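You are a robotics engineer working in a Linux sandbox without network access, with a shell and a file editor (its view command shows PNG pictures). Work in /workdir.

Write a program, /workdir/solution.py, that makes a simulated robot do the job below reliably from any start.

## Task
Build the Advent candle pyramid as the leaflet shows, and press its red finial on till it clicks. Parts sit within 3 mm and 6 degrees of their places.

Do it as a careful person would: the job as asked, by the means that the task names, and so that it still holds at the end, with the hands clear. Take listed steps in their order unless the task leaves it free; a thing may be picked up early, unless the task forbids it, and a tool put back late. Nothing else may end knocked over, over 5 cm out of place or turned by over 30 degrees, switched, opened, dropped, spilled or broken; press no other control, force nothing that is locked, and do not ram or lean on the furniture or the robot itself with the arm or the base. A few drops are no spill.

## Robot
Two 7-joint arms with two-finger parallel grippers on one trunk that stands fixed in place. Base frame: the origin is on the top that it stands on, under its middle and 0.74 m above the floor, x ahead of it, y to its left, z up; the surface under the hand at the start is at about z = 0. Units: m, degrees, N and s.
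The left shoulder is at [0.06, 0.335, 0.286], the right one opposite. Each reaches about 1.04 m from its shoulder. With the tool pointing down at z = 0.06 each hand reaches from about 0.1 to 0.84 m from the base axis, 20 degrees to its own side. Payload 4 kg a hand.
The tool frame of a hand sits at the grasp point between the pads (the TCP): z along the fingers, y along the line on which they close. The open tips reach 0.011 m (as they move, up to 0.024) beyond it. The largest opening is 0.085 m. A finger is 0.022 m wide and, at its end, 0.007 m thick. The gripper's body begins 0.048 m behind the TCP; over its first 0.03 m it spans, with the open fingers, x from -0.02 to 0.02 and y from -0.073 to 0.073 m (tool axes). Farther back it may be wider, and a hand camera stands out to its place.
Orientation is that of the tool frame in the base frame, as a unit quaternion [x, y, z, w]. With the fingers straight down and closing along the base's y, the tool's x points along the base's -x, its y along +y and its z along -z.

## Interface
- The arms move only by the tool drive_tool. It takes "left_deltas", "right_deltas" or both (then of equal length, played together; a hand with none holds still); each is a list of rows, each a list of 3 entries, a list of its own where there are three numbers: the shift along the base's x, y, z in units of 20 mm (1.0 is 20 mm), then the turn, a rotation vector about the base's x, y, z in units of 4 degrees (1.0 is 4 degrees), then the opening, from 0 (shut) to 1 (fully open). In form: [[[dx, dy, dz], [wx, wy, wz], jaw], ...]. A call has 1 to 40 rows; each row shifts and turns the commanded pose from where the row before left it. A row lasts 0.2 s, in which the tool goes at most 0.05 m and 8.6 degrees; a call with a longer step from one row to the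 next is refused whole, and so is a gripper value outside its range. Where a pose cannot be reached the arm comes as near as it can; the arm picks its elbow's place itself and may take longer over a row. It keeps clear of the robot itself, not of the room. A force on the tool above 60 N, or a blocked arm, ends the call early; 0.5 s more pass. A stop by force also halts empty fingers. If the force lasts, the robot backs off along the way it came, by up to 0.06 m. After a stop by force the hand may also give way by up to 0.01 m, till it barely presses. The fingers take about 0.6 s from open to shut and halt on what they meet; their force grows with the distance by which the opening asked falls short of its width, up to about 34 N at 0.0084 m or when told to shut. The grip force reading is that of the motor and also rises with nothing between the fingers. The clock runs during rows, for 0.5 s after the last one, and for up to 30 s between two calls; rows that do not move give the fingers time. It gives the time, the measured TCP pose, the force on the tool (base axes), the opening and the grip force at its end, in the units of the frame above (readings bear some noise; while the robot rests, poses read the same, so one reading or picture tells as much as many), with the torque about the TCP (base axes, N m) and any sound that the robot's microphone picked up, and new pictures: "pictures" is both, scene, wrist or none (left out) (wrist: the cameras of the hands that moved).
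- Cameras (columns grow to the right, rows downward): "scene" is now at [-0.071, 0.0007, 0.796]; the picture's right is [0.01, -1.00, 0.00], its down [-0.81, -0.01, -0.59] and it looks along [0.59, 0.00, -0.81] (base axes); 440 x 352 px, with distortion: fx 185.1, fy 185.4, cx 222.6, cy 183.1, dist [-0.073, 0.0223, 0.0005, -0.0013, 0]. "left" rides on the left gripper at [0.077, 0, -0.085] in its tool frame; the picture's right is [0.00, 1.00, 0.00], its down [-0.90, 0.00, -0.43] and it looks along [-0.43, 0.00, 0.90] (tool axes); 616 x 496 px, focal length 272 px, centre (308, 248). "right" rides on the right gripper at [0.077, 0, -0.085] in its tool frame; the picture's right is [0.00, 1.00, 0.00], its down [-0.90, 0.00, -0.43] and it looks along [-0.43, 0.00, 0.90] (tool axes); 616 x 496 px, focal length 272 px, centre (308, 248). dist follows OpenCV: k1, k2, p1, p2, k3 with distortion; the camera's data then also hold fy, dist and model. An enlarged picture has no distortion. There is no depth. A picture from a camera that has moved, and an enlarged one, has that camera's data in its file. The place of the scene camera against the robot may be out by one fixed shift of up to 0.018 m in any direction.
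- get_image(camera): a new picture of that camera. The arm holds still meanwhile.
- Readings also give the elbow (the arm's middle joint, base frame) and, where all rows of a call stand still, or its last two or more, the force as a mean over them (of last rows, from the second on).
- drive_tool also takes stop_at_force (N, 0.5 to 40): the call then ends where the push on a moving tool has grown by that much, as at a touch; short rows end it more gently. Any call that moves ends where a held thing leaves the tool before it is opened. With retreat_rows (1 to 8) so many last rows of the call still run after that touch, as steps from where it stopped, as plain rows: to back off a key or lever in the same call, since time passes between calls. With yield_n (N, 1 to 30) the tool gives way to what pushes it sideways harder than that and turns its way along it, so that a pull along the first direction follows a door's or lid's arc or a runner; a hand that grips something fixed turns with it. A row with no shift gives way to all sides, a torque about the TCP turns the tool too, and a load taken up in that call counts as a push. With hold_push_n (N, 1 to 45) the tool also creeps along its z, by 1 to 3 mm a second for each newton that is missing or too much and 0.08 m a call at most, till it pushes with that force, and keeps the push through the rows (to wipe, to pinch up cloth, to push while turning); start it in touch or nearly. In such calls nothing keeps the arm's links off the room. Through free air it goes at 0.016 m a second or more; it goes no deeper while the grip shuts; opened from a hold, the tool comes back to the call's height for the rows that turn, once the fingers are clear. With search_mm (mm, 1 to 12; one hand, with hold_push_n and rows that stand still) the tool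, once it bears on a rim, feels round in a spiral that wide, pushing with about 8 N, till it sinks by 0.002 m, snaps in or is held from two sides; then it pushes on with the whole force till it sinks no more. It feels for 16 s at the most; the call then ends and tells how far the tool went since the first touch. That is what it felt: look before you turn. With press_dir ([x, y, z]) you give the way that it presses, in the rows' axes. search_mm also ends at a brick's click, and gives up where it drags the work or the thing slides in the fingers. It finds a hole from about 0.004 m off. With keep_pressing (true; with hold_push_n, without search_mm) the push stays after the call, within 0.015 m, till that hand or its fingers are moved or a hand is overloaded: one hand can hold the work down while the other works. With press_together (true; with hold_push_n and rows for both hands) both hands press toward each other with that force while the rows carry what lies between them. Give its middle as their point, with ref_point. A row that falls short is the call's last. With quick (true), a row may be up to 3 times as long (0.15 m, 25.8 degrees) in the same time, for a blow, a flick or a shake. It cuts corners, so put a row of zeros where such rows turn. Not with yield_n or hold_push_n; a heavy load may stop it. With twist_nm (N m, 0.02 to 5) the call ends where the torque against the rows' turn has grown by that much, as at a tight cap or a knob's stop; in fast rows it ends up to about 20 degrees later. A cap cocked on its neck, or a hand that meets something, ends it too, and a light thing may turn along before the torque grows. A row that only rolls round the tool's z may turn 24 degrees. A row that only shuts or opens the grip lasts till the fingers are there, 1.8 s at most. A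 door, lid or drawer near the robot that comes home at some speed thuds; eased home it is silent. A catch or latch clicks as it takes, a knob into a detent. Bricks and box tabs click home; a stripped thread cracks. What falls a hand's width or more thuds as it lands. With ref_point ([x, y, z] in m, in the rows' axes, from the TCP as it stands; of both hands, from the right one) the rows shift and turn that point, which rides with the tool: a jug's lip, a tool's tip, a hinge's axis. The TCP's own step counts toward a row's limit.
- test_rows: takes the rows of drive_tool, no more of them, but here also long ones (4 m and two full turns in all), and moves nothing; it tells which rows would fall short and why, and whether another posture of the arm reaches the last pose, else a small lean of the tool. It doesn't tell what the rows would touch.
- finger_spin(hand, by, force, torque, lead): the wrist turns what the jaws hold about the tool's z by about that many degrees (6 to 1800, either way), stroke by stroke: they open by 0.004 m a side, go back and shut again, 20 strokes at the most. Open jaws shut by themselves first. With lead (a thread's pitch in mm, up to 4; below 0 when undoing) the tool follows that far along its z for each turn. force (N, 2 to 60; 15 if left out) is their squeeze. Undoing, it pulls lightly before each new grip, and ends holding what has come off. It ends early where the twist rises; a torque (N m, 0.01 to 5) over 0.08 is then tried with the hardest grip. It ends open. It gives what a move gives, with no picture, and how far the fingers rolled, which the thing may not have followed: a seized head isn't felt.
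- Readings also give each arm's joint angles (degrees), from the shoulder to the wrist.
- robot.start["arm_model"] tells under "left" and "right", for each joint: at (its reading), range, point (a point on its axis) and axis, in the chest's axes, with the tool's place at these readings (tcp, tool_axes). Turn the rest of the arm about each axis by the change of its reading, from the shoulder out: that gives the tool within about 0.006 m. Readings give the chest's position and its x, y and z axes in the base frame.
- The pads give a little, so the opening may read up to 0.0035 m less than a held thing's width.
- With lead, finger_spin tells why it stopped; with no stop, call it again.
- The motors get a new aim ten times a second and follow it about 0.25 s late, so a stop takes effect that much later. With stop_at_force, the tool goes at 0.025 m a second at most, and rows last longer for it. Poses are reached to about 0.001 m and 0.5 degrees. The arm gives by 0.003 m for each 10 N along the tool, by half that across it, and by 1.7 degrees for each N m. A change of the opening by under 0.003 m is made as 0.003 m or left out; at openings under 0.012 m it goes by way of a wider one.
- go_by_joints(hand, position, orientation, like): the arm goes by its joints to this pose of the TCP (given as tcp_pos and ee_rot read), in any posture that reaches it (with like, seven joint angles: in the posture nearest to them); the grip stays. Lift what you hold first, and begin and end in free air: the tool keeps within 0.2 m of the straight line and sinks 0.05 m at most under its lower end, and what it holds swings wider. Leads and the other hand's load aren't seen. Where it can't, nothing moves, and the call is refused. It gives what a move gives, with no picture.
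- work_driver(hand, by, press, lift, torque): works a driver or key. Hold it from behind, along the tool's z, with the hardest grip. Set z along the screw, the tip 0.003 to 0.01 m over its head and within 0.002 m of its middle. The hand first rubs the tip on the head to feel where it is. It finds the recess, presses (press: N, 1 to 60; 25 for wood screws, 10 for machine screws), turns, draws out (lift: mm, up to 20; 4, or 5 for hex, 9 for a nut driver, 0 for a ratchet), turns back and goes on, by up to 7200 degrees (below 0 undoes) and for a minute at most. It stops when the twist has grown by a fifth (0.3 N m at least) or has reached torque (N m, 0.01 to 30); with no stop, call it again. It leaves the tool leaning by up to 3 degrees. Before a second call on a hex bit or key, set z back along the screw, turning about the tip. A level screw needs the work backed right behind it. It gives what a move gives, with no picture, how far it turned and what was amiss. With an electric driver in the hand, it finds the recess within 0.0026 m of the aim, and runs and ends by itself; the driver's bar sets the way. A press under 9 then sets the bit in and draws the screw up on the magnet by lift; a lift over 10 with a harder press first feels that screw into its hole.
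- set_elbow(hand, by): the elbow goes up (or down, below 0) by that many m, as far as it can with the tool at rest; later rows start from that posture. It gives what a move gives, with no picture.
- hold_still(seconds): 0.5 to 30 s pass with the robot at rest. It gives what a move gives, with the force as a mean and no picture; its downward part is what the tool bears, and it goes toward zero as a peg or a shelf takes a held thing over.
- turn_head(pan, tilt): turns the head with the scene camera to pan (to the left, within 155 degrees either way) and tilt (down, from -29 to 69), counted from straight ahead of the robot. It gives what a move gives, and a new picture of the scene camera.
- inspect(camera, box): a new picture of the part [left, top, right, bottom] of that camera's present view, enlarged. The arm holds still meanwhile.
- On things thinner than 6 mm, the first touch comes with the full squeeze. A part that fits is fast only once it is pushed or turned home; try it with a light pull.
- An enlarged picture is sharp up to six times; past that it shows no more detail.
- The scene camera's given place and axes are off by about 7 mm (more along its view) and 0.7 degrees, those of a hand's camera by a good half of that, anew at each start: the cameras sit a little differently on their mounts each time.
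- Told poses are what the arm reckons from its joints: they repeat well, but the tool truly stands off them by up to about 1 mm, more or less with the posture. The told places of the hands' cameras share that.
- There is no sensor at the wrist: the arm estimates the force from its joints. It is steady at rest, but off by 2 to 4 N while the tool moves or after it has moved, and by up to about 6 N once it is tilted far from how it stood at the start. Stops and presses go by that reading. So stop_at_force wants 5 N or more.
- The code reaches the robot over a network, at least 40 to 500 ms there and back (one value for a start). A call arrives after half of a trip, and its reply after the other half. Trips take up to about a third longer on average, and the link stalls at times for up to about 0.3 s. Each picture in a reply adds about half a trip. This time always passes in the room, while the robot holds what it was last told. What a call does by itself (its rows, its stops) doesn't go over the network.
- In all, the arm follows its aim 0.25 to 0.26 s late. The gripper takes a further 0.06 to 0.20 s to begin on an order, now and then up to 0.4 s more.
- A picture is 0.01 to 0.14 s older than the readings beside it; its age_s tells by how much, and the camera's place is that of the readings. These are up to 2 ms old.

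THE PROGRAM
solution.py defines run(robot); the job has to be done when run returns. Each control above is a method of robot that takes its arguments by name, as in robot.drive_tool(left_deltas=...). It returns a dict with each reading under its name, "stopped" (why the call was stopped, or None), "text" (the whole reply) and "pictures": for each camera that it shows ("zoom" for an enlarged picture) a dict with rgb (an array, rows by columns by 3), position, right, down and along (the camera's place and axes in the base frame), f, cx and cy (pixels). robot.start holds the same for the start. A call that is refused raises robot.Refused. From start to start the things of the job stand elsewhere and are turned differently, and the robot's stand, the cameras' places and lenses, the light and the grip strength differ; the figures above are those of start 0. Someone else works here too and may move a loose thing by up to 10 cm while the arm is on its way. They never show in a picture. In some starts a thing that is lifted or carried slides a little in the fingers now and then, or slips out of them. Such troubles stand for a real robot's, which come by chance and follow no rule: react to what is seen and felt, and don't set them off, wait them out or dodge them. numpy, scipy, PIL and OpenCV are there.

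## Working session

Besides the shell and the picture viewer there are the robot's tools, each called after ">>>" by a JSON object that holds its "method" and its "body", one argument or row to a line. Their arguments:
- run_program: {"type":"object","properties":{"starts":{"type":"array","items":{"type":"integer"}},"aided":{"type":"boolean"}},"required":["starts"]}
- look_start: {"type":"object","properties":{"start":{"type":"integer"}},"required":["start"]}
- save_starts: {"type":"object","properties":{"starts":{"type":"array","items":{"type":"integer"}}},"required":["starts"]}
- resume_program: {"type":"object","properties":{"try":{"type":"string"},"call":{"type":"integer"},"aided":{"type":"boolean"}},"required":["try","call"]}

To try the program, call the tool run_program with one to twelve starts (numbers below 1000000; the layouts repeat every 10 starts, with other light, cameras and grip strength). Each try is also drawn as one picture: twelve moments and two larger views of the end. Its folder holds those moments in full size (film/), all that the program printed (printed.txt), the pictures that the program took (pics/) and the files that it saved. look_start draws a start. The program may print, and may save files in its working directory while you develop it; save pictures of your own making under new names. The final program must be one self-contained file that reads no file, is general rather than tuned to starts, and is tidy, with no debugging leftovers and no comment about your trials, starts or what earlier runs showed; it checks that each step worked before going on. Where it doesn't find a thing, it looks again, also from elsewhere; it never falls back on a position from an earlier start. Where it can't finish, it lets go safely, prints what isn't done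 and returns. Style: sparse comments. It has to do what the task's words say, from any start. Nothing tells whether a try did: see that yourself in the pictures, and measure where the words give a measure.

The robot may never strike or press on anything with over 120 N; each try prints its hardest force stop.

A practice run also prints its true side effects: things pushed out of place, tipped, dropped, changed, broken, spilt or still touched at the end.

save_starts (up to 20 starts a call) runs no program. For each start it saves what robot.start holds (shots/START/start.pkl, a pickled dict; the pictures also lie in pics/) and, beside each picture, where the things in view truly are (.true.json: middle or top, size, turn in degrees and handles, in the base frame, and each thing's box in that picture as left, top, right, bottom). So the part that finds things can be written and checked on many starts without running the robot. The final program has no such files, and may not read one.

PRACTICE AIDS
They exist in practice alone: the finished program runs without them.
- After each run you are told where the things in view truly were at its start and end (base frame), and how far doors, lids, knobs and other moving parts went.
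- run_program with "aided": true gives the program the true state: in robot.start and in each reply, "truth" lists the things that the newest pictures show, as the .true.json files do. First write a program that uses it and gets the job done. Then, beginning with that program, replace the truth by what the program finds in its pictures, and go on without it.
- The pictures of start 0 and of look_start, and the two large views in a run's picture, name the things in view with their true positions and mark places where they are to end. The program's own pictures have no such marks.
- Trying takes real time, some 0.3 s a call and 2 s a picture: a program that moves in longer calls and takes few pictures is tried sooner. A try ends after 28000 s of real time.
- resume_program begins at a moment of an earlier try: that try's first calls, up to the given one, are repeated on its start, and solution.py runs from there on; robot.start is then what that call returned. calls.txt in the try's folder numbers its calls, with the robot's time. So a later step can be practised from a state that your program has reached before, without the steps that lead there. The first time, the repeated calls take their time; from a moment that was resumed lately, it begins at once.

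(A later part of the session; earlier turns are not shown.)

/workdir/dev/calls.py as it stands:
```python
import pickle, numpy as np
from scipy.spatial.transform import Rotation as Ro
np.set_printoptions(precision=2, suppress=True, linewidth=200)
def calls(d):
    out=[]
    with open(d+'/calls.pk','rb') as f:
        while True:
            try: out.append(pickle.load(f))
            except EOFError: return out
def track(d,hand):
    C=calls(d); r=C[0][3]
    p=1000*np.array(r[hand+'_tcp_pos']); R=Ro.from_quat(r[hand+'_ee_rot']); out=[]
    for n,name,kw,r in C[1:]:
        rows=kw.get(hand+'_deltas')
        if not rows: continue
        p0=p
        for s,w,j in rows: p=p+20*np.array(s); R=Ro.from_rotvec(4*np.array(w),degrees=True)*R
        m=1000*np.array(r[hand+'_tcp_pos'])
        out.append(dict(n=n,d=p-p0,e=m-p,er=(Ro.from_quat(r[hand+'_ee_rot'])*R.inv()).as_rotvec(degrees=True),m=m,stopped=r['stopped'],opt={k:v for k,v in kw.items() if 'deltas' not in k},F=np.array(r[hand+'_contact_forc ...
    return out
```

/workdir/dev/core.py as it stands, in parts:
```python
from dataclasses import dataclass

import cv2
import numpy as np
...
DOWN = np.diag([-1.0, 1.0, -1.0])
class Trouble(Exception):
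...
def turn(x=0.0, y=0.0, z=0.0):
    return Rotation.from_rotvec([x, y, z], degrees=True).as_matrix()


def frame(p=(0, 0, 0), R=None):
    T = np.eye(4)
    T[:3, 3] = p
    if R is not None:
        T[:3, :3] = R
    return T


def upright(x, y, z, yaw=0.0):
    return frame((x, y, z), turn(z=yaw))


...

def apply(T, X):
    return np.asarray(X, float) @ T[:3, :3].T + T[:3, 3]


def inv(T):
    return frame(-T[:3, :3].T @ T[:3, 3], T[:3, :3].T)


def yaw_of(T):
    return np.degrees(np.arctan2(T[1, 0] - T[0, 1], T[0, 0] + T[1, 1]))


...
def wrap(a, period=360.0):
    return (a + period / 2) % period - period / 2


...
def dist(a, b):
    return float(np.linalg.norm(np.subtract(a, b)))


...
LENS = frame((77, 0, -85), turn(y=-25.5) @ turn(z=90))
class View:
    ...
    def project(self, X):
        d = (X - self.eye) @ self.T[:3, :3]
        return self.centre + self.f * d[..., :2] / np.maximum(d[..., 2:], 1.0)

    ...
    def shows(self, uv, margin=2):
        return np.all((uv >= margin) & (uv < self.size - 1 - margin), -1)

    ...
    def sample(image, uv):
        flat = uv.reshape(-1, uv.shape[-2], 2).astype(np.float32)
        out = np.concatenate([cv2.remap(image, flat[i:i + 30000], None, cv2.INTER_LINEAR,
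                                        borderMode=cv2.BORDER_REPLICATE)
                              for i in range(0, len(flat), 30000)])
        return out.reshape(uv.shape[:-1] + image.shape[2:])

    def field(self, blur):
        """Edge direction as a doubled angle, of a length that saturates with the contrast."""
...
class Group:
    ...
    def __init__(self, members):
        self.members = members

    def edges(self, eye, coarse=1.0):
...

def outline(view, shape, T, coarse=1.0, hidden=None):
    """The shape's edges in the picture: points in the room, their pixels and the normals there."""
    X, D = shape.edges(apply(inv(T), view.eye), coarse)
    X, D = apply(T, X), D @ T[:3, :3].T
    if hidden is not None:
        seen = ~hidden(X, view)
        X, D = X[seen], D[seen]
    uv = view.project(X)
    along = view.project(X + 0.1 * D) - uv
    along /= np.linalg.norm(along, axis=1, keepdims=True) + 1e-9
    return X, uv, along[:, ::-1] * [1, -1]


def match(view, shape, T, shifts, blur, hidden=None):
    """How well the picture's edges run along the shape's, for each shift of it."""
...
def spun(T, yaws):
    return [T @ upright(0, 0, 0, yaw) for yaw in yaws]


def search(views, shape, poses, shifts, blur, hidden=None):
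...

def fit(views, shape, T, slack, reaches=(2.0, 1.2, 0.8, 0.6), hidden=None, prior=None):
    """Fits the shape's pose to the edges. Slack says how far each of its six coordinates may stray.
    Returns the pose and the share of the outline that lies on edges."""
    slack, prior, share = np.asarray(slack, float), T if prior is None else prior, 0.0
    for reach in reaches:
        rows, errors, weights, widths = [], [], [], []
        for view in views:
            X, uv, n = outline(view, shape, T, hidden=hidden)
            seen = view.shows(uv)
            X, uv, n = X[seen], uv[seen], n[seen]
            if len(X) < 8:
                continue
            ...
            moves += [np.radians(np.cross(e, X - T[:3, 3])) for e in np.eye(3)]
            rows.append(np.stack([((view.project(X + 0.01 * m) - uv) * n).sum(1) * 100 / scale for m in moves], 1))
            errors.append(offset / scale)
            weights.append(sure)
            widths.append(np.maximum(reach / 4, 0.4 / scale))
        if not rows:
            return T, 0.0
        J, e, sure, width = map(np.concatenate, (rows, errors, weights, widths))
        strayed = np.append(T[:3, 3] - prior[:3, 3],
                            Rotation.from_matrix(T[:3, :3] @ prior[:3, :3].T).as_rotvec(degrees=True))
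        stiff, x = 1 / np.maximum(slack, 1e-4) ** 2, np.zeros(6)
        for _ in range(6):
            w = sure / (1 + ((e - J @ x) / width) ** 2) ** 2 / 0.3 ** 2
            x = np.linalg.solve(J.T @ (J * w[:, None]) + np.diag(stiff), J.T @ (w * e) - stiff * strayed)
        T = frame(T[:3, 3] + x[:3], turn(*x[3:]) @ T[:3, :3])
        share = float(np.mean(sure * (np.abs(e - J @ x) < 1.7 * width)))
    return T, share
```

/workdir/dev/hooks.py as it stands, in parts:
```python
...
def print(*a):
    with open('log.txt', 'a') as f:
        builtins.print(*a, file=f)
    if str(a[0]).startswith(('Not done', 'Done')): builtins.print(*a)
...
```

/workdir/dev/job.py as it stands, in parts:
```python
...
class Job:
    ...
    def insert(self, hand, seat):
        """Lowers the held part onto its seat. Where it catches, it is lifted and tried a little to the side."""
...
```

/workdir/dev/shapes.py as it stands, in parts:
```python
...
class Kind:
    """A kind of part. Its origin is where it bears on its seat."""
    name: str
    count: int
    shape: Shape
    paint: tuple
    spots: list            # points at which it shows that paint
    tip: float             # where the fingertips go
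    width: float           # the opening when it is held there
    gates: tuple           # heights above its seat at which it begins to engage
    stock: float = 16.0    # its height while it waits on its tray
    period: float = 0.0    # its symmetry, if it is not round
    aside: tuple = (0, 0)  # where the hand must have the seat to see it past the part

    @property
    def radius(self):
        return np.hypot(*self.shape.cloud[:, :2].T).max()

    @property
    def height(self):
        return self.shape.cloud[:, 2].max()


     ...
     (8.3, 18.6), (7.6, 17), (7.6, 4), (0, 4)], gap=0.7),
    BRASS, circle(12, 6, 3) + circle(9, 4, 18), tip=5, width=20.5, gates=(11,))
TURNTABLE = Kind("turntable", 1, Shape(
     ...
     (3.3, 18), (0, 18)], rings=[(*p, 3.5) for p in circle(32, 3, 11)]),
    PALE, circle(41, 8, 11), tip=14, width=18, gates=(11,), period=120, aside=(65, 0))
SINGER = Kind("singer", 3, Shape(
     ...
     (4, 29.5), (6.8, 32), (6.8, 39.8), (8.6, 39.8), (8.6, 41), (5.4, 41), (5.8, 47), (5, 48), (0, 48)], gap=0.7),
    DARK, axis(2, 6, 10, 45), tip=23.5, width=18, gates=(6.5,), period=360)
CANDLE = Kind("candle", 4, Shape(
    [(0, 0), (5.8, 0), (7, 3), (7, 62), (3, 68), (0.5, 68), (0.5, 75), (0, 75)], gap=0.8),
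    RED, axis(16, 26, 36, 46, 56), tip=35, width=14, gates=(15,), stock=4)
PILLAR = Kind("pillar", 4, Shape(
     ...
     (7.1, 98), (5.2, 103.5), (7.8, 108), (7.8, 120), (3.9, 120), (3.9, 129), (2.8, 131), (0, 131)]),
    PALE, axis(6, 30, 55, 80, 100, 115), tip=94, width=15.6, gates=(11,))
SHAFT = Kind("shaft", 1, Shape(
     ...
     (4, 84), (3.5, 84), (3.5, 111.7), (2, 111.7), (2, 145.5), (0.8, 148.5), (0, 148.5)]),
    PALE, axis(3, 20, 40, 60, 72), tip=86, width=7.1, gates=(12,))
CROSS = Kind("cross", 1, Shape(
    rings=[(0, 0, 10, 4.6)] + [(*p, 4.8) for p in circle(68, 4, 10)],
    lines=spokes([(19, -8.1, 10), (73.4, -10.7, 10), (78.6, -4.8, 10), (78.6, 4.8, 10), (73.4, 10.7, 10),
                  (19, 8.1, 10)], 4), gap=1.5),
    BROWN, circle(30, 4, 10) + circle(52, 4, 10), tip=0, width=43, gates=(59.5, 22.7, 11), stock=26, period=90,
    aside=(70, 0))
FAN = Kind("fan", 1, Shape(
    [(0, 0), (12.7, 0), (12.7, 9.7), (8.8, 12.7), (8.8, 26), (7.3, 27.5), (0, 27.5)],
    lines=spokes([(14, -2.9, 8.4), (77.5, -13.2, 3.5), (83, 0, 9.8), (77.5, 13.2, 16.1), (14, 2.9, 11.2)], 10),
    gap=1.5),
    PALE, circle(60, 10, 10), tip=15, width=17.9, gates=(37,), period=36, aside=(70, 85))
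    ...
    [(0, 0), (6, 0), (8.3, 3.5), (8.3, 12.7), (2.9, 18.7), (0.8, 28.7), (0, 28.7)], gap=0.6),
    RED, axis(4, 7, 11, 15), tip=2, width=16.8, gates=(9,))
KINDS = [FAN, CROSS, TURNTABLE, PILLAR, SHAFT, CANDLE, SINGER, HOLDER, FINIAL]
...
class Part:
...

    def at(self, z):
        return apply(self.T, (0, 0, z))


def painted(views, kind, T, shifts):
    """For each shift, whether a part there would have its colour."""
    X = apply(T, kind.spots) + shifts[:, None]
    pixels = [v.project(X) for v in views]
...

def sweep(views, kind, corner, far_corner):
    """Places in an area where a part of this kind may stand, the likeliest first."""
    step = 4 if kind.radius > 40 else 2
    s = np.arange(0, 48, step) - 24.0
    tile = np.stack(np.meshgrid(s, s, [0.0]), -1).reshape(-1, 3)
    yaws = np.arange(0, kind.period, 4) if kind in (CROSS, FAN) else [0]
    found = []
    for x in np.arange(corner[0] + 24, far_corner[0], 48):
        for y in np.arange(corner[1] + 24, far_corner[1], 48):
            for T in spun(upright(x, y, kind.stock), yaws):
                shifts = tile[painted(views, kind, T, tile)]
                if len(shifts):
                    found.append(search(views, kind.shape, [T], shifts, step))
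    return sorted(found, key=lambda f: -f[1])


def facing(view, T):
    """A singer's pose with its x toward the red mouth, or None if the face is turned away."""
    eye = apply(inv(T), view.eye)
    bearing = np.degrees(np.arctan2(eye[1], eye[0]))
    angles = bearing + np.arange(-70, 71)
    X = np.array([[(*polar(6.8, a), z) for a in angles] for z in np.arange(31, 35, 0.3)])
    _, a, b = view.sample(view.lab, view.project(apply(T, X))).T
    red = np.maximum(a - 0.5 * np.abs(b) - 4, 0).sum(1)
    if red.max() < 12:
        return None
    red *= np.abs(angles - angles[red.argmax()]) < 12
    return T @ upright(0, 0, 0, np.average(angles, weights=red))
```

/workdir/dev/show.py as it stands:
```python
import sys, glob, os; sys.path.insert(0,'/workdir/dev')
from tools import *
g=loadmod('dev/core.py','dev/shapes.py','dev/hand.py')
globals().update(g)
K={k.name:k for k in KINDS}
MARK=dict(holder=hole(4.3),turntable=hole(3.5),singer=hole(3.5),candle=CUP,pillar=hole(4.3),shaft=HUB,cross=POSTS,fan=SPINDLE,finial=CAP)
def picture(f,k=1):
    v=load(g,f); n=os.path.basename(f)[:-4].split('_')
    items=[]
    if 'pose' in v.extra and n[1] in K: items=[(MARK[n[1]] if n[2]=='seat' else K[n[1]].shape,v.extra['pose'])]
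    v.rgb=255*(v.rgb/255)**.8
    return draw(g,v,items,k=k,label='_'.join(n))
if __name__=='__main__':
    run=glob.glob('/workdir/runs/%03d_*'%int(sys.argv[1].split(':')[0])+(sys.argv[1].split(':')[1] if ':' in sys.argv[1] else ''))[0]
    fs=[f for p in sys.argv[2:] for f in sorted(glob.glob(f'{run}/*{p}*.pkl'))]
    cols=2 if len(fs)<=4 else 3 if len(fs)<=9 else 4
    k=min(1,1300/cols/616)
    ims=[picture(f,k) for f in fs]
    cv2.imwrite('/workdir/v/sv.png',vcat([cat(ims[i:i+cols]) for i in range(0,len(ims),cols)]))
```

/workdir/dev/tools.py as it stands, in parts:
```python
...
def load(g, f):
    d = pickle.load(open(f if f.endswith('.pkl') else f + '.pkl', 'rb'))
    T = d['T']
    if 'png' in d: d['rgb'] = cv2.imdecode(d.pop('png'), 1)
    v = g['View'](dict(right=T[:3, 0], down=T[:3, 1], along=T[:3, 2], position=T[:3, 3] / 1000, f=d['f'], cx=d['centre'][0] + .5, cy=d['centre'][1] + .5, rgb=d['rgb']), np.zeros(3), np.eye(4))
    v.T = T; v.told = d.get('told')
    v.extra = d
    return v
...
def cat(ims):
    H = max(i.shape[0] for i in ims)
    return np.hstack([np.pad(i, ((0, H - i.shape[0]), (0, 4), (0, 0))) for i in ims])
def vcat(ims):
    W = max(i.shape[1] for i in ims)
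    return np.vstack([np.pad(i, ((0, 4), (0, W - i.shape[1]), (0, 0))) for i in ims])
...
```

```bash
cd /workdir
cat > dev/slides.py <<'EOF'
import sys; sys.path.insert(0,'/workdir/dev')
from show import *
# shift of the held part between the picture before lifting and the one at the seat
for d in sorted(x for r in sys.argv[1:] for x in glob.glob('/workdir/runs/%03d_*'%int(r))):
    fs=sorted(glob.glob(d+'/*_grip.pkl')); out=[]
    for a,b in zip(fs[::2],fs[1::2]):
        kind=K[os.path.basename(a).split('_')[1]]
        A,B=load(g,a),load(g,b); G=A.extra['pose']
        X,uv,n=outline(A,kind.shape,G); ok=A.shows(uv,8)&B.shows(B.project(X),8); X=X[ok]
        # edge field of A at points near the outline, compared with B under shifts
        P=(X[:,None]+np.array([[0,0,0],[.5,0,0],[-.5,0,0],[0,.5,0],[0,-.5,0]])).reshape(-1,3)
        fa=A.sample(A.field(1.5),A.project(P)[None])[0]
        S=np.array([[x,0,z] for x in np.arange(-6,6.1,.3) for z in np.arange(-8,8.1,.4)])
        sc=(B.sample(B.field(1.5),B.project(P+S[:,None]))*fa).sum(2).mean(1)/(fa*fa).sum(1).mean()
        s=S[sc.argmax()]
        if np.abs(s).max()>.7 or sc.max()<.5: out.append('%s %s %.2f/%.2f'%(os.path.basename(b)[:-9],s[[0,2]].round(1),sc.max(),sc[len(S)//2]))
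    print(d.split('/')[-1],len(fs)//2,out)
EOF
python3 dev/slides.py 17 19
```

```text
017_start0 20 ['231_candle [-0.9  0.8] 0.98/0.96', '249_candle [-0.6  0.8] 0.87/0.85', '383_fan [-0.3 -1.2] 0.81/0.74', '401_finial [-1.2  0.8] 0.97/0.74']
017_start2 20 ['105_holder [-0.6  0.8] 0.94/0.93', '160_singer [ 0.3 -0.8] 1.08/1.04', '178_singer [ 0.3 -0.8] 0.97/0.96', '233_candle [-0.6  0.8] 0.90/0.89', '251_candle [-1.2  1.2] 0.92/0.91', '385_fan [-0.3 -0.8] 0.83/0.77']
017_start3 18 ['122_turntable [ 0.6 -0.8] 0.94/0.91', '197_candle [-0.9  0.8] 0.86/0.85', '233_candle [-0.9  0.8] 0.99/0.97', '251_candle [-0.9  1.2] 0.96/0.94', '342_shaft [-0.6  0.8] 0.90/0.90']
017_start4 20 ['122_turntable [ 0.3 -0.8] 0.93/0.92', '195_candle [-0.6  0.8] 0.90/0.89', '213_candle [-1.8  1.6] 0.84/0.82', '231_candle [-1.2  1.2] 0.99/0.97', '249_candle [-1.5  1.6] 0.81/0.80', '385_fan [-0.3 -1.2] 0.80/0.74', '403_finial [-1.2  1.2] 0.99/0.97']
019_start1 20 ['064_holder [-0.6  0.8] 0.87/0.85', '096_holder [-0.6  0.8] 0.91/0.89', '178_candle [-0.6  0.8] 0.84/0.83', '194_candle [-0.9  1.6] 0.73/0.68', '210_candle [-1.2  0.8] 0.90/0.88', '226_candle [-1.8  1.6] 0.82/0.80', '346_fan [2.1 4.8] 0.30/0.17']
019_start10 20 []
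019_start14 1 []
019_start2 20 ['072_holder [-0.6  0.8] 0.91/0.90', '104_holder [-0.6  0.8] 0.88/0.87', '186_candle [-0.9  0.8] 0.86/0.85', '218_candle [-0.9  0.8] 1.02/1.01', '234_candle [-0.9  1.2] 0.90/0.87']
019_start21 7 ['064_holder [-0.6  0.8] 0.82/0.80', '096_holder [-0.6  0.8] 0.86/0.84']
019_start3 20 ['048_holder [-0.9  0.8] 0.92/0.87', '178_candle [-0.9  0.8] 0.88/0.87', '210_candle [-0.9  0.8] 0.95/0.94', '226_candle [-0.6  0.8] 0.86/0.84', '362_finial [-0.6  0.8] 1.01/1.00']
019_start33 3 []
019_start5 7 ['096_holder [-0.6  0.8] 0.82/0.80']
019_start6 20 ['108_holder [-0.6  0.8] 0.86/0.84', '214_candle [-0.9  0.8] 0.89/0.89', '230_candle [-1.2  1.2] 0.88/0.87', '246_candle [-1.2  1.2] 1.02/1.01', '262_candle [-1.5  1.6] 0.88/0.85', '279_pillar [ 0.6 -0.8] 0.96/0.95', '343_shaft [ 0.9 -1.2] 0.78/0.77']
019_start7 20 ['096_holder [-0.6  0.8] 0.89/0.87', '178_candle [-1.2  1.2] 0.95/0.94', '226_candle [-0.6  0.8] 0.88/0.87', '243_pillar [ 0.6 -0.8] 0.92/0.92', '291_pillar [ 0.6 -0.8] 0.92/0.90']
019_start8 20 ['064_holder [-0.6  0.8] 0.89/0.87', '080_holder [-0.6  0.8] 0.90/0.89', '178_candle [-0.9  0.8] 0.91/0.90', '194_candle [-0.9  0.8] 0.92/0.91', '210_candle [-1.2  1.2] 1.05/1.04', '226_candle [-0.9  0.8] 0.89/0.88', '259_pillar [ 0.6 -0.8] 0.89/0.89', '325_cross [-0.6  1.2] 1.01/0.99']
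019_start9 19 ['104_holder [-0.6  0.8] 0.90/0.88']
```

```bash
cd /workdir && sed -n '/^fan/,/^finial/p' runs/019_start1/log.txt | grep -v drive_tool | cut -c1-170; python3 - <<'EOF'
import sys; sys.path.insert(0,'/workdir/dev')
from show import *
fs=sorted(glob.glob('runs/019_start1/*fan_grip.pkl'))+sorted(glob.glob('runs/019_start1/*fan_measure.pkl'))[1:]+sorted(glob.glob('runs/017_start0/*finial_grip.pkl'))+sorted(glob.glob('runs/019_start1/*final.pkl'))[:1]
ims=[picture(f,.8) for f in fs]
cv2.imwrite('/workdir/v/sv.png',vcat([cat(ims[i:i+3]) for i in range(0,len(ims),3)]))
EOF
```

```text
fan t 520.8 493.0
 measure fan [404.41 342.    16.18] moved [-1.59  0.    0.18] tilt 0.1 yaw 20.7 score 0.85 share 0.58
 closed yaw 180 gap 17.9 [-0.3  0.4  1.5] off [-0.35  0.05 -0.05]
 grip [ 0.32  0.   39.02] moved [ 0.01  0.06 -0.09] [-0.01 -0.36 -0.01] score 0.85 share 0.54 gap 17.9
 seat yaw 183 [556.02 -51.31 162.7 ] moved [-0.56  1.08  0.  ] score 0.61 share 0.82
 grip [ 0.31 -0.32 39.35] moved [ 0.   -0.33  0.23] [ 0.07 -0.11 -4.22] score 0.67 share 0.45 gap 17.6
 insert gate 37 [ 0.82  0.81 39.28] -> [0.8  0.23 0.68] [-0.4 -0.7  4.4] False
 measure fan [556.32 -51.39 162.75] moved [ 0.3  -0.08  0.04] tilt 0.0 yaw 24.6 score 0.72 share 0.43
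finial t 549.3 493.0
```

View /workdir/v/sv.png

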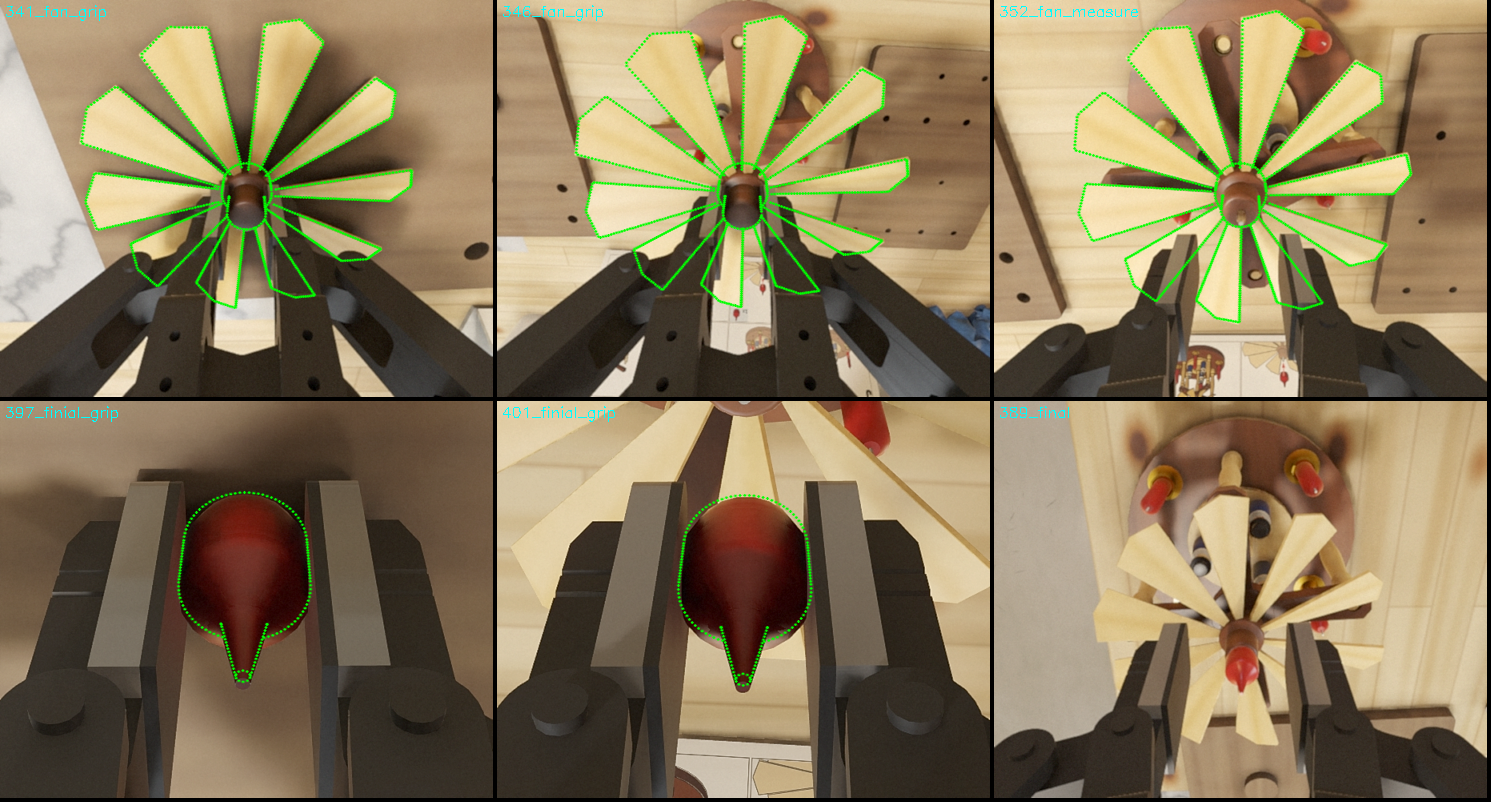

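```bash
cd /workdir && cat > dev/bias.py <<'EOF'
import sys,glob,re,numpy as np,collections
np.set_printoptions(precision=2,suppress=True,linewidth=250)
def vec(s): return np.array([float(x) for x in s.split()])
D=collections.defaultdict(lambda: collections.defaultdict(list))
for f in sorted(x for r in sys.argv[1:] for x in glob.glob('/workdir/runs/%03d_*/log.txt'%int(r))):
    yaw=None
    for l in open(f):
        m=re.match(r'(\w+) t ',l)
        if m: kind=m.group(1); yaw=None; last=None
        v=re.findall(r'\[([^\]]*)\]',l)
        sc=re.search(r'score (-?[\d.]+) share ([\d.]+)',l)
        if l.startswith(' seat'):
            yaw=np.radians(float(l.split()[2])); R=np.array([[-np.cos(yaw),-np.sin(yaw)],[-np.sin(yaw),np.cos(yaw)]])
            D[kind]['seat sc'].append([float(sc.group(1)),float(sc.group(2))])
        if l.startswith(' insert'): last=v
        if l.startswith(' measure') and yaw is not None and last:
            D[kind]['after'].append(R@vec(v[1])[:2]); D[kind]['depth'].append([vec(last[1])[2],vec(last[2])[2]])
            D[kind]['after sc'].append([float(sc.group(1)),float(sc.group(2))]); last=None
        elif l.startswith(' measure') and yaw is None: D[kind]['pick sc'].append([float(sc.group(1)),float(sc.group(2))])
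for k,d in D.items():
    print('%-9s'%k,'after',np.mean(d['after'],0),np.std(d['after'],0),'depth,F',np.median(d['depth'],0),np.max(d['depth'],0),*[f'{n} {np.min(d[n],0)}' for n in ('pick sc','seat sc','after sc')])
EOF
python3 dev/bias.py 19; grep -h -A1 "insert gate 9" runs/019*/log.txt | grep insert | cut -c1-120;  grep -h -m3 "press" runs/019_start{2,8}/log.txt
```

```text
holder    after [0.31 0.04] [0.39 0.46] depth,F [-0.16  3.7 ] [0.25 6.2 ] pick sc [0.61 0.54] seat sc [0.94 0.99] after sc [0.58 0.59]
turntable after [ 0.25 -0.04] [0.33 0.22] depth,F [-0.02  3.95] [0.24 6.2 ] pick sc [0.69 0.77] seat sc [0.92 0.99] after sc [0.74 0.68]
singer    after [-0.14  0.07] [0.41 0.62] depth,F [-0.46  2.65] [-0.14  7.1 ] pick sc [0.68 0.77] seat sc [0.84 0.95] after sc [0.66 0.68]
candle    after [0.06 0.16] [0.45 0.42] depth,F [-0.07  2.85] [1.18 5.7 ] pick sc [0.75 0.83] seat sc [0.6  0.57] after sc [0.67 0.83]
pillar    after [0.02 0.04] [0.3  0.31] depth,F [0.01 3.3 ] [1.11 5.3 ] pick sc [0.59 0.47] seat sc [0.83 0.95] after sc [0.54 0.49]
shaft     after [-0.02 -0.27] [0.43 0.41] depth,F [-0.06  3.4 ] [0.17 5.9 ] pick sc [0.61 0.74] seat sc [0.69 0.86] after sc [0.42 0.67]
cross     after [-0.03 -0.1 ] [0.33 0.56] depth,F [-0.   6.9] [ 4.89 26.2 ] pick sc [0.79 0.78] seat sc [0.59 0.46] after sc [0.66 0.6 ]
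fan       after [0.12 0.22] [0.19 0.19] depth,F [0.42 2.  ] [0.68 4.4 ] pick sc [0.85 0.49] seat sc [0.57 0.82] after sc [0.7  0.42]
finial    after [-0.68 -0.03] [0.34 0.25] depth,F [1.76 5.4 ] [ 9.34 13.9 ] pick sc [0.66 0.85] seat sc [0.46 0.62] after sc [0.65 0.7 ]
 insert gate 9 [-0.46  1.36 11.54] -> [ 1.19 -0.51  9.34] [-0.1  1.3 13.9] False
 insert gate 9 [ 0.62  0.78 11.04] -> [1.32 0.23 2.13] [-1.7 -0.8  3.3] False
 insert gate 9 [-0.97  0.58 11.17] -> [0.54 0.32 8.86] [ 0.6 -2.   0.3] True
 insert gate 9 [ 0.64  0.52 11.46] -> [ 1.29 -0.14  0.96] [-0.8 -0.7  5.4] False
 insert gate 9 [ 0.92  0.18 11.95] -> [ 1.27 -0.62  1.74] [-0.7 -1.3  5.3] False
 insert gate 9 [ 0.63  0.72 11.26] -> [1.23 0.46 1.76] [0.7 0.8 7.1] False
 insert gate 9 [ 0.47 -0.57 11.93] -> [ 1.07 -1.02  1.63] [-0.2  2.   6. ] False
 insert gate 9 [-0.55  0.9  11.64] -> [0.05 0.24 1.94] [0.1 0.2 4.1] False
 press [0.11 0.63 5.52] [-0.2 -1.   1.5]
 press [-0.39  0.43  4.02] [0.  0.3 0. ]
 press [-0.29  0.73  2.52] [-0.1 -0.2 -0.3]
 press [-0.89  0.4   5.3 ] [-0.8 -1.4 -1.1]
 press [-0.79  0.2   3.6 ] [-0.4 -1.5 -1.2]
 press [-0.69  0.2   2.2 ] [-0.4 -1.8 -0.4]
```

View /workdir/runs/019_start2/film/11_782s.png

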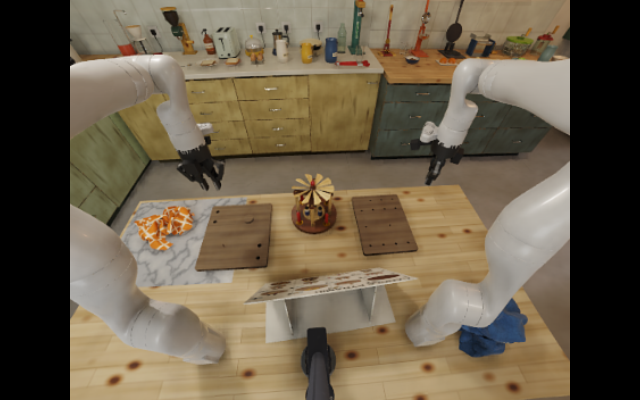

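```bash
cd /workdir && sed -n '/^finial/,$p' runs/019_start10/log.txt | cut -c1-200 | head -22; for s in 1 2 3 6 7 8 9 10; do grep -h "insert gate 11 " runs/019_start$s/log.txt | tail -1 | sed "s/^/$s/"; done; sed -n '/^cross/,/^fan/p' runs/019_start2/log.txt | cut -c1-200
```

```text
finial t 617.5 552.1
 measure finial [595.05 339.23  16.01] moved [1.05 1.23 0.01] tilt 0.0 yaw -0.0 score 0.67 share 0.91
 closed yaw 180 gap 16.7 [-1.  -1.7 -3.1] off [ 0.64  0.47 -0.15]
 grip [-0.65  0.22 26.03] moved [-0.   -0.26 -0.06] [ 0.02 -0.87 -0.  ] score 0.60 share 0.82 gap 16.7
 seat yaw 184 [544.04 -33.22 190.37] moved [-0.58  0.21  0.01] score 0.50 share 0.68
 grip [-0.65  0.2  25.92] moved [-0.   -0.01 -0.17] [ 0.02 -1.06  0.  ] score 0.64 share 0.89 gap 16.7
 insert gate 9 [ 0.62  0.78 11.04] -> [1.32 0.23 2.13] [-1.7 -0.8  3.3] False
 measure finial [543.6  -32.93 190.39] moved [-0.44  0.29  0.02] tilt 0.0 yaw 3.7 score 0.72 share 0.84
 press [0.38 0.53 5.1 ] [-1.  -2.2 -0.6]
 press [0.28 0.43 3.1 ] [-1.3 -2.7 -1.3]
 press [0.33 0.63 1.79] [-1.4 -2.7 -0.6]
 press [0.38 0.43 0.8 ] [-1.  -2.7 -0.5]
 press [0.58 0.19 0.7 ] [-1.1 -2.8  1.5]
 press [ 1.23 -0.01  0.6 ] [-1.5 -2.7  3.4]
 press [ 1.63 -0.36  0.51] [-1.2 -2.6  5.2]
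 press [ 1.33 -1.01  0.42] [-1.9 -2.6  7.4]
 press [ 1.93 -0.11  0.22] [-2.2 -2.6  8.9]
 press [ 2.38 -0.35 -0.08] [-1.3 -2.  11.3]
 press [ 2.02 -0.95 -0.58] [-1.3 -2.3 12.4]
   [383 drive_tool] heard: snap
 press [ 2.98 -1.   -0.47] [-1.8 -2.4 13.6]
 clicked True ['stopped', 'text', 'time', 'left_tcp_pos', 'left_ee_rot', 'left_contact_force', 'left_torque', 'left_finger_gap', 'left_grip_force', 'left_joint angles', 'left_elbow', 'right_tcp_pos', 
1 insert gate 11 [-0.02  0.14 14.21] -> [-0.62  0.34 -0.09] [1.  0.8 4.2] False
2 insert gate 11 [ 2.17 -1.26 13.29] -> [ 3.78 -1.42  4.89] [-1.3  0.4  9.6] False
3 insert gate 11 [ 0.61  0.54 13.92] -> [0.81 0.34 0.12] [-0.3  0.4  1.6] False
6 insert gate 11 [-0.11 -0.53 13.49] -> [ 0.29 -0.63 -0.31] [0.4 0.6 3.6] False
7 insert gate 11 [ 1.61 -2.23 22.54] -> [ 0.31 -0.53 -0.56] [ 0.4  1.4 26.2] False
8 insert gate 11 [ 2.86 -0.94 22.77] -> [ 0.91 -0.59 -0.33] [-0.6 -0.6 25.5] False
9 insert gate 11 [ 0.31  0.17 13.38] -> [-0.13  0.36  0.08] [-1.   0.7  3.5] False
10 insert gate 11 [ 1.89 -1.52 22.79] -> [1.47 0.01 1.49] [-0.5 -2.1 24.2] False
cross t 484.0 629.5
 measure cross [535.98 266.84  25.94] moved [-2.02 -3.16 -0.06] tilt 0.1 yaw 0.0 score 0.79 share 0.88
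 closed yaw 135 gap 44.8 [ 0.7 -0.2  2. ] off [ 0.42 -0.06  0.94]
 grip [-0.35  0.22 23.34] moved [ 0.   -0.11  0.68] [-0.02  0.16 -0.22] score 0.74 share 0.75 gap 44.8
 seat yaw 218 [550.5  -13.99 139.96] moved [ 0.31  0.13 -0.04] score 0.62 share 0.56
 grip [-0.35  0.25 23.4 ] moved [0.   0.03 0.74] [-0.03 -0.09 -0.11] score 0.65 share 0.74 gap 44.8
 insert gate 59.5 [ 0.72  1.11 62.78] -> [ 0.26  0.92 26.08] [0.5 0.2 0.5] False
 insert gate 22.7 [ 0.22  1.01 26.08] -> [ 1.44 -0.39 22.78] [ 1.1 -1.3 11.2] False
   [340 drive_tool] stopped in row 9 (left hand): the force on the tool changed by as much as was asked; the commanded pose now lies on the row's line, as far along as the tool got
 insert gate 11 [ 2.14 -2.06 22.69] -> [ 2.37 -1.36  5.69] [ 2.1 -1.   0.3] True
 insert gate 11 [ 2.17 -1.26 13.29] -> [ 3.78 -1.42  4.89] [-1.3  0.4  9.6] False
 measure cross [551.01 -14.66 139.98] moved [ 0.51 -0.67  0.02] tilt 0.0 yaw 83.1 score 0.70 share 0.74
fan t 678.6 635.5
```

```bash
cd /workdir
cp dev/job.py dev/job_v1.py; cp dev/hand.py dev/hand_v1.py
cat > dev/hand.py <<'EOF'


# ---------------------------------------------------------------- hands

def reach(gap):
    """How far the fingertips stand out beyond the TCP."""
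    return np.interp(gap, (16, 35, 60, 85), (24.3, 23, 19, 11))


def hand_boxes(gap):
    """The hand as boxes (low corner, high corner) in the tool frame."""
    g, t = gap / 2, reach(gap)
    fingers = np.array([[(-11, g, t - 40), (11, g + 14, t)], [(-20, g, t - 75), (20, g + 38, t - 39)]])
    body = [[(-20, -73, -95), (20, 73, -48)], [(-58, -40, -300), (40, 40, -78)],
            [(40, -21, -135), (100, 21, -82)], [(40, -35, -300), (85, 35, -125)]]
    return np.concatenate([fingers, np.sort(fingers * [1, -1, 1], 1), body])


def clearance(boxes, T, cloud):
    X = apply(inv(T), cloud)
    X = X[np.all((X > boxes.min((0, 1)) - 30) & (X < boxes.max((0, 1)) + 30), 1), None]
    return np.linalg.norm(np.maximum(np.maximum(boxes[:, 0] - X, X - boxes[:, 1]), 0), axis=2).min(initial=30)


def lowest(boxes, T):
    return T[2, 3] + (boxes * T[2, :3]).min(1).sum(1).min()


def tool(p, yaw, lean=(0, 0)):
    return frame(p, turn(*lean) @ turn(z=yaw) @ DOWN)


def raised(T, by):
    return frame((0, 0, by)) @ T


def backed(T, by):
    return T @ frame((0, 0, -by))


class Hand:
    def __init__(self, robot, name):
        self.robot, self.name = robot, name
        self.side = 1 if name == "left" else -1
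        self.jaw, self.mount = 1.0, np.eye(4)
        self.part, self.grip, self.clicked = None, None, False
        self.read(robot.start)
        self.aim, self.doubt = self.T.copy(), 1.0
        self.size = np.array(robot.start["pictures"][name]["rgb"].shape[1::-1])
        self.lens = [robot.start["pictures"][name][key] for key in ("f", "cx", "cy")]

    def read(self, reply):
        get = lambda key: np.array(reply[f"{self.name}_{key}"])
        self.T = frame(1000 * get("tcp_pos"), Rotation.from_quat(get("ee_rot")).as_matrix())
        self.force, self.gap = get("contact_force"), 1000 * float(get("finger_gap"))
        self.clicked |= any(sound in str(reply.get("heard")) for sound in ("snap", "click"))

    @property
    def p(self):
        return self.T[:3, 3].copy()

    def yaw(self, T):
        """The wrist's turn at a pose, counted so that it never passes the wrist's stop."""
        return 140 * self.side + wrap(yaw_of(T[:3, :3] @ DOWN) - 140 * self.side)

    def can_turn_to(self, yaw):
        return -20 <= self.side * yaw <= 300

    def way_to(self, goal):
        ends = []
        for T in (self.aim, goal):
            lean = rotvec(T[:3, :3] @ (turn(z=self.yaw(T)) @ DOWN).T)
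            ends.append(np.array([*T[:3, 3], self.yaw(T), *lean[:2]]))
        span = ends[1] - ends[0]
        steps = int(max(np.linalg.norm(span[:2]) / 25, np.linalg.norm(span[3:]) / 15)) + 1
        return [tool(x[:3], x[3], x[4:]) for x in np.linspace(*ends, steps + 1)]

    def rows(self, poses, step=np.inf, spin_step=np.inf):
        rows = []
        for a, b in zip([self.aim, *poses], poses):
            shift, spin = b[:3, 3] - a[:3, 3], rotvec(b[:3, :3] @ a[:3, :3].T)
            n = int(max(np.linalg.norm(shift) / step, np.linalg.norm(spin) / spin_step)) + 1
            if max(np.abs(shift).max(), np.abs(spin).max()) > 1e-3:
                rows += [[(shift / n / 20).tolist(), (spin / n / 4).tolist(), self.jaw]] * n
        return rows

    def can_reach(self, goal):
        way = self.way_to(raised(goal, max(0, 250 - goal[2, 3])))
        reply = self.robot.test_rows(**{self.name + "_deltas": self.rows(way + [goal])[-40:]})
        print('  test', reply["text"][:300], [k for k in reply])
        return "short" not in reply["text"]

    def drive(self, rows, touching=False, **options):
        """Plays rows, and keeps track of the pose that the arm would hold if nothing pushed it."""
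        stopped = None
        while rows and not stopped:
            batch, rows, aims = rows[:40], rows[40:], [self.aim]
            reply = self.robot.drive_tool(**{self.name + "_deltas": batch}, **options)
            self.read(reply)
            stopped, parts = reply["stopped"], 10 if reply["stopped"] else 1
            for shift, spin, _ in batch:
                shift, spin = np.multiply(shift, 20 / parts), turn(*np.multiply(spin, 4 / parts))
                for _ in range(parts):
                    aims.append(frame(aims[-1][:3, 3] + shift, spin @ aims[-1][:3, :3]))
            self.aim = min(aims, key=lambda T: dist(T[:3, 3], self.p)) if stopped else aims[-1]
            if stopped and "row's line" not in reply["text"]:
                self.aim, self.doubt = self.T.copy(), 1.0
            elif not touching:
                self.doubt += 0.01 + (0.003 * 20 * sum(np.linalg.norm(row[0]) for row in batch)) ** 2
                gain = self.doubt / (self.doubt + 0.06)
                self.doubt *= 1 - gain
                astray = np.linalg.norm(rotvec(self.T[:3, :3] @ self.aim[:3, :3].T)) > 1.5
                self.aim = frame(self.aim[:3, 3] + gain * (self.p - self.aim[:3, 3]),
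                                 (self.T if astray else self.aim)[:3, :3])
        if self.part and self.gap < 3.5:
            part, self.part = self.part, None
            part.T = self.T @ self.grip
            raise Trouble(f"the {part.kind.name} slipped out of the fingers")
        return stopped

    def go(self, *poses, step=40.0, rest=0, **options):
        return self.drive(self.rows(poses, step, 8) + [[[0, 0, 0], [0, 0, 0], self.jaw]] * rest, **options)

    def feel(self, by, step=2.0):
        """A slow move that ends where the tool meets something."""
        return self.go(frame(by) @ self.aim, step=step, touching=True, stop_at_force=10)

    def bring(self, point, spot, step=15.0):
        """Shifts the tool so that a point that rides with it comes to a spot."""
        self.go(frame(spot - self.T[:3, :3] @ point, self.aim[:3, :3]), step=step)

    def settle(self, point, spot):
        """The same, but exactly. The arm skips very small steps, so each approach is from the side."""
        for _ in range(3):
            self.bring(point, spot + 2.4)
            self.bring(point, spot)
            if dist(apply(self.T, point)[:2], spot[:2]) < 0.45:
                break

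    def open_to(self, gap):
        self.jaw = float(np.clip(gap / 85, 0, 1))
        self.go(rest=3, touching=True)

    def boxes(self):
        boxes = hand_boxes(max(self.gap, 85 * self.jaw))
        if self.part:
            X = apply(self.grip, self.part.kind.shape.cloud)
            boxes = np.concatenate([boxes, [[X.min(0), X.max(0)]]])
        return boxes

    def hidden(self, X, view):
        """Which points the fingers hide from the hand's camera."""
        to_tool = LENS @ self.mount @ inv(view.T)
        eye = apply(to_tool, view.eye)
        t = (hand_boxes(self.gap + 1)[:5, :, None] - eye) / (apply(to_tool, X) - eye + 1e-9)
        return (t.min(1).max(2) < np.minimum(t.max(1).min(2), 1)).any(0)

    def look(self, at=None, width=None):
        """A picture, enlarged so as to show about this width round a point."""
        if at is not None:
            (f, *centre), d = self.lens, apply(inv(self.T @ LENS @ self.mount), at)
            half = np.clip(width * f / d[2] / self.size[1], 1 / 6, 1) * self.size / 2
            mid = np.clip(centre + f * d[:2] / d[2], half, self.size - half)
            if half[0] < 0.45 * self.size[0]:
                box = [int(round(x)) for x in (*(mid - half), *(mid + half))]
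                return View(self.robot.inspect(camera=self.name, box=box)["pictures"]["zoom"], self.p, self.mount)
        return View(self.robot.get_image(camera=self.name)["pictures"][self.name], self.p, self.mount)

    def look_at(self, part, margin=10):
        top = np.abs((part.T[:3, :3].T @ self.T[:3, 2])[2])
        return self.look(part.middle, 2 * part.kind.radius + (1 - 0.5 * top) * part.kind.height + 2 * margin)
EOF
python3 - <<'EOF'
p='dev/core.py'; s=open(p).read()
s=s.replace('''def frame(p=(0, 0, 0), R=None):''','''def rotvec(R):
    return Rotation.from_matrix(R).as_rotvec(degrees=True)


def frame(p=(0, 0, 0), R=None):''')
s=s.replace('''        strayed = np.append(T[:3, 3] - prior[:3, 3],
                            Rotation.from_matrix(T[:3, :3] @ prior[:3, :3].T).as_rotvec(degrees=True))''','''        strayed = np.append(T[:3, 3] - prior[:3, 3], rotvec(T[:3, :3] @ prior[:3, :3].T))''')
s=s.replace("hidden=None, prior=None):","hidden=None):").replace("np.asarray(slack, float), T if prior is None else prior, 0.0","np.asarray(slack, float), T, 0.0")
s=s.replace('''def apply(T, X):''','''def about(point, R):
    return frame(point, R) @ frame(np.negative(point))


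def apply(T, X):''')
s=s.replace('''        self.members = members
''','''        self.members = members
''')
open(p,'w').write(s)

p='dev/shapes.py'; s=open(p).read()
s=s.replace('''    aside: tuple = (0, 0)  # where the hand must have the seat to see it past the part
''','''    aside: tuple = (0, 0)  # where the hand must have the seat to see it past the part
    lies: tuple = ()       # the tilts at which it can come to rest on a flat top
    holds: tuple = ()      # heights at which it can be taken from the side, leaving its top free
''')
s=s.replace("tip=5, width=20.5, gates=(11,))","tip=5, width=20.5, gates=(11,),\n    lies=(48, 106.5, 180), holds=(-13,))")
s=s.replace("period=120, aside=(65, 0))","period=120, aside=(65, 0), lies=(16.5, 155))")
s=s.replace("gates=(6.5,), period=360)","gates=(6.5,), period=360, lies=(92.7,), holds=(8,))")
s=s.replace("gates=(15,), stock=4)","gates=(15,), stock=4, lies=(90,), holds=(18, 8))")
s=s.replace("tip=94, width=15.6, gates=(11,))","tip=94, width=15.6, gates=(11,), lies=(90,), holds=(61, 10))")
s=s.replace("tip=86, width=7.1, gates=(12,))","tip=86, width=7.1, gates=(12,), lies=(90,), holds=(66, 35))")
s=s.replace("tip=2, width=16.8, gates=(9,))","tip=2, width=16.8, gates=(9.3,), lies=(90,), holds=(-4,))")
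s=s.replace("tip=0, width=43,","tip=1, width=44,")
s=s.replace('''    def at(self, z):
        return apply(self.T, (0, 0, z))
''','''    def at(self, z):
        return apply(self.T, (0, 0, z))

    @property
    def middle(self):
        return self.at(self.kind.height / 2)
''')
a=s.index('def sweep('); b=s.index('def facing(')
s=s[:a]+'''def standing(kind, z):
    return spun(upright(0, 0, z), np.arange(0, kind.period, 4) if kind in (CROSS, FAN) else [0])


def lying(kind, z):
    poses = []
    for tilt in kind.lies:
        T = frame(R=turn(y=tilt)) @ frame((0, 0, -kind.height / 2))
        T[2, 3] += z - apply(T, kind.shape.cloud)[:, 2].min()
        poses += [upright(0, 0, 0, yaw) @ T for yaw in range(0, 360, 5 if kind.height > 60 else 12)]
    return poses


def sweep(views, kind, poses, centre, half, step):
    """Scores these poses of a kind of part all over an area. Returns the best, the likeliest first."""
    s = np.arange(-12, 12) * float(step)
    tile = np.stack(np.meshgrid(s, s, [0.0]), -1).reshape(-1, 3)
    found = []
    for x, y in product(*(c + 24 * step * np.arange(-n, n + 1) for c, n in zip(centre, np.round(np.divide(half, 24 * step))))):
        for T in poses:
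            T = frame((x, y, 0)) @ T
            shifts = tile[painted(views, kind, T, tile)]
            if len(shifts):
                T, score = search(views, kind.shape, [T], shifts, step)
                found.append((score, Part(kind, T)))
    return sorted(found, key=lambda f: -f[0])


'''+s[b:]
open(p,'w').write(s)
p='dev/core.py'; s=open(p).read()
s=s.replace("from dataclasses import dataclass\n","from dataclasses import dataclass\nfrom itertools import product\n")
open(p,'w').write(s)
EOF
python3 - <<'EOF'
import sys; sys.path.insert(0,'/workdir/dev')
from calls import *
for n,name,kw,r in calls('/workdir/runs/020_start3')[1:3]: print(r.get('heard'), '|', r['text'][-400:])
EOF
```

```text
None | rce: [0.0, 0.0, 0.1]
right_torque: [0.0, 0.02, 0.0]
right_finger_gap: 0.085
right_grip_force: 0.0
right_joint angles: [-30.7, 26.6, -54.7, 96.9, 23.2, 68.8, 150.2]
right_elbow: [0.2139, -0.431, 0.6639]
left joints allow a turn about the tool's z of: [170.0, -250.0]
chest position: [-0.0001, -0.0001, 0.2858]
chest axes: [[1.0, 0.0, 0.0], [0.0, 1.0, 0.0], [0.0, 0.0, 1.0]]
head pan, tilt: [2.9, 55.9]
None |  [-0.4, 0.1, 0.4]
right_torque: [-0.02, 0.15, 0.01]
right_finger_gap: 0.085
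right_grip_force: 0.1
right_joint angles: [-23.9, 20.4, -21.4, 91.9, 7.9, 69.2, 50.9]
right_elbow: [0.1899, -0.3941, 0.6809]
right joints allow a turn about the tool's z of: [290.0, -180.0]
chest position: [-0.0001, -0.0001, 0.2858]
chest axes: [[1.0, 0.0, 0.0], [0.0, 1.0, 0.0], [0.0, 0.0, 1.0]]
head pan, tilt: [2.9, 55.9]
```

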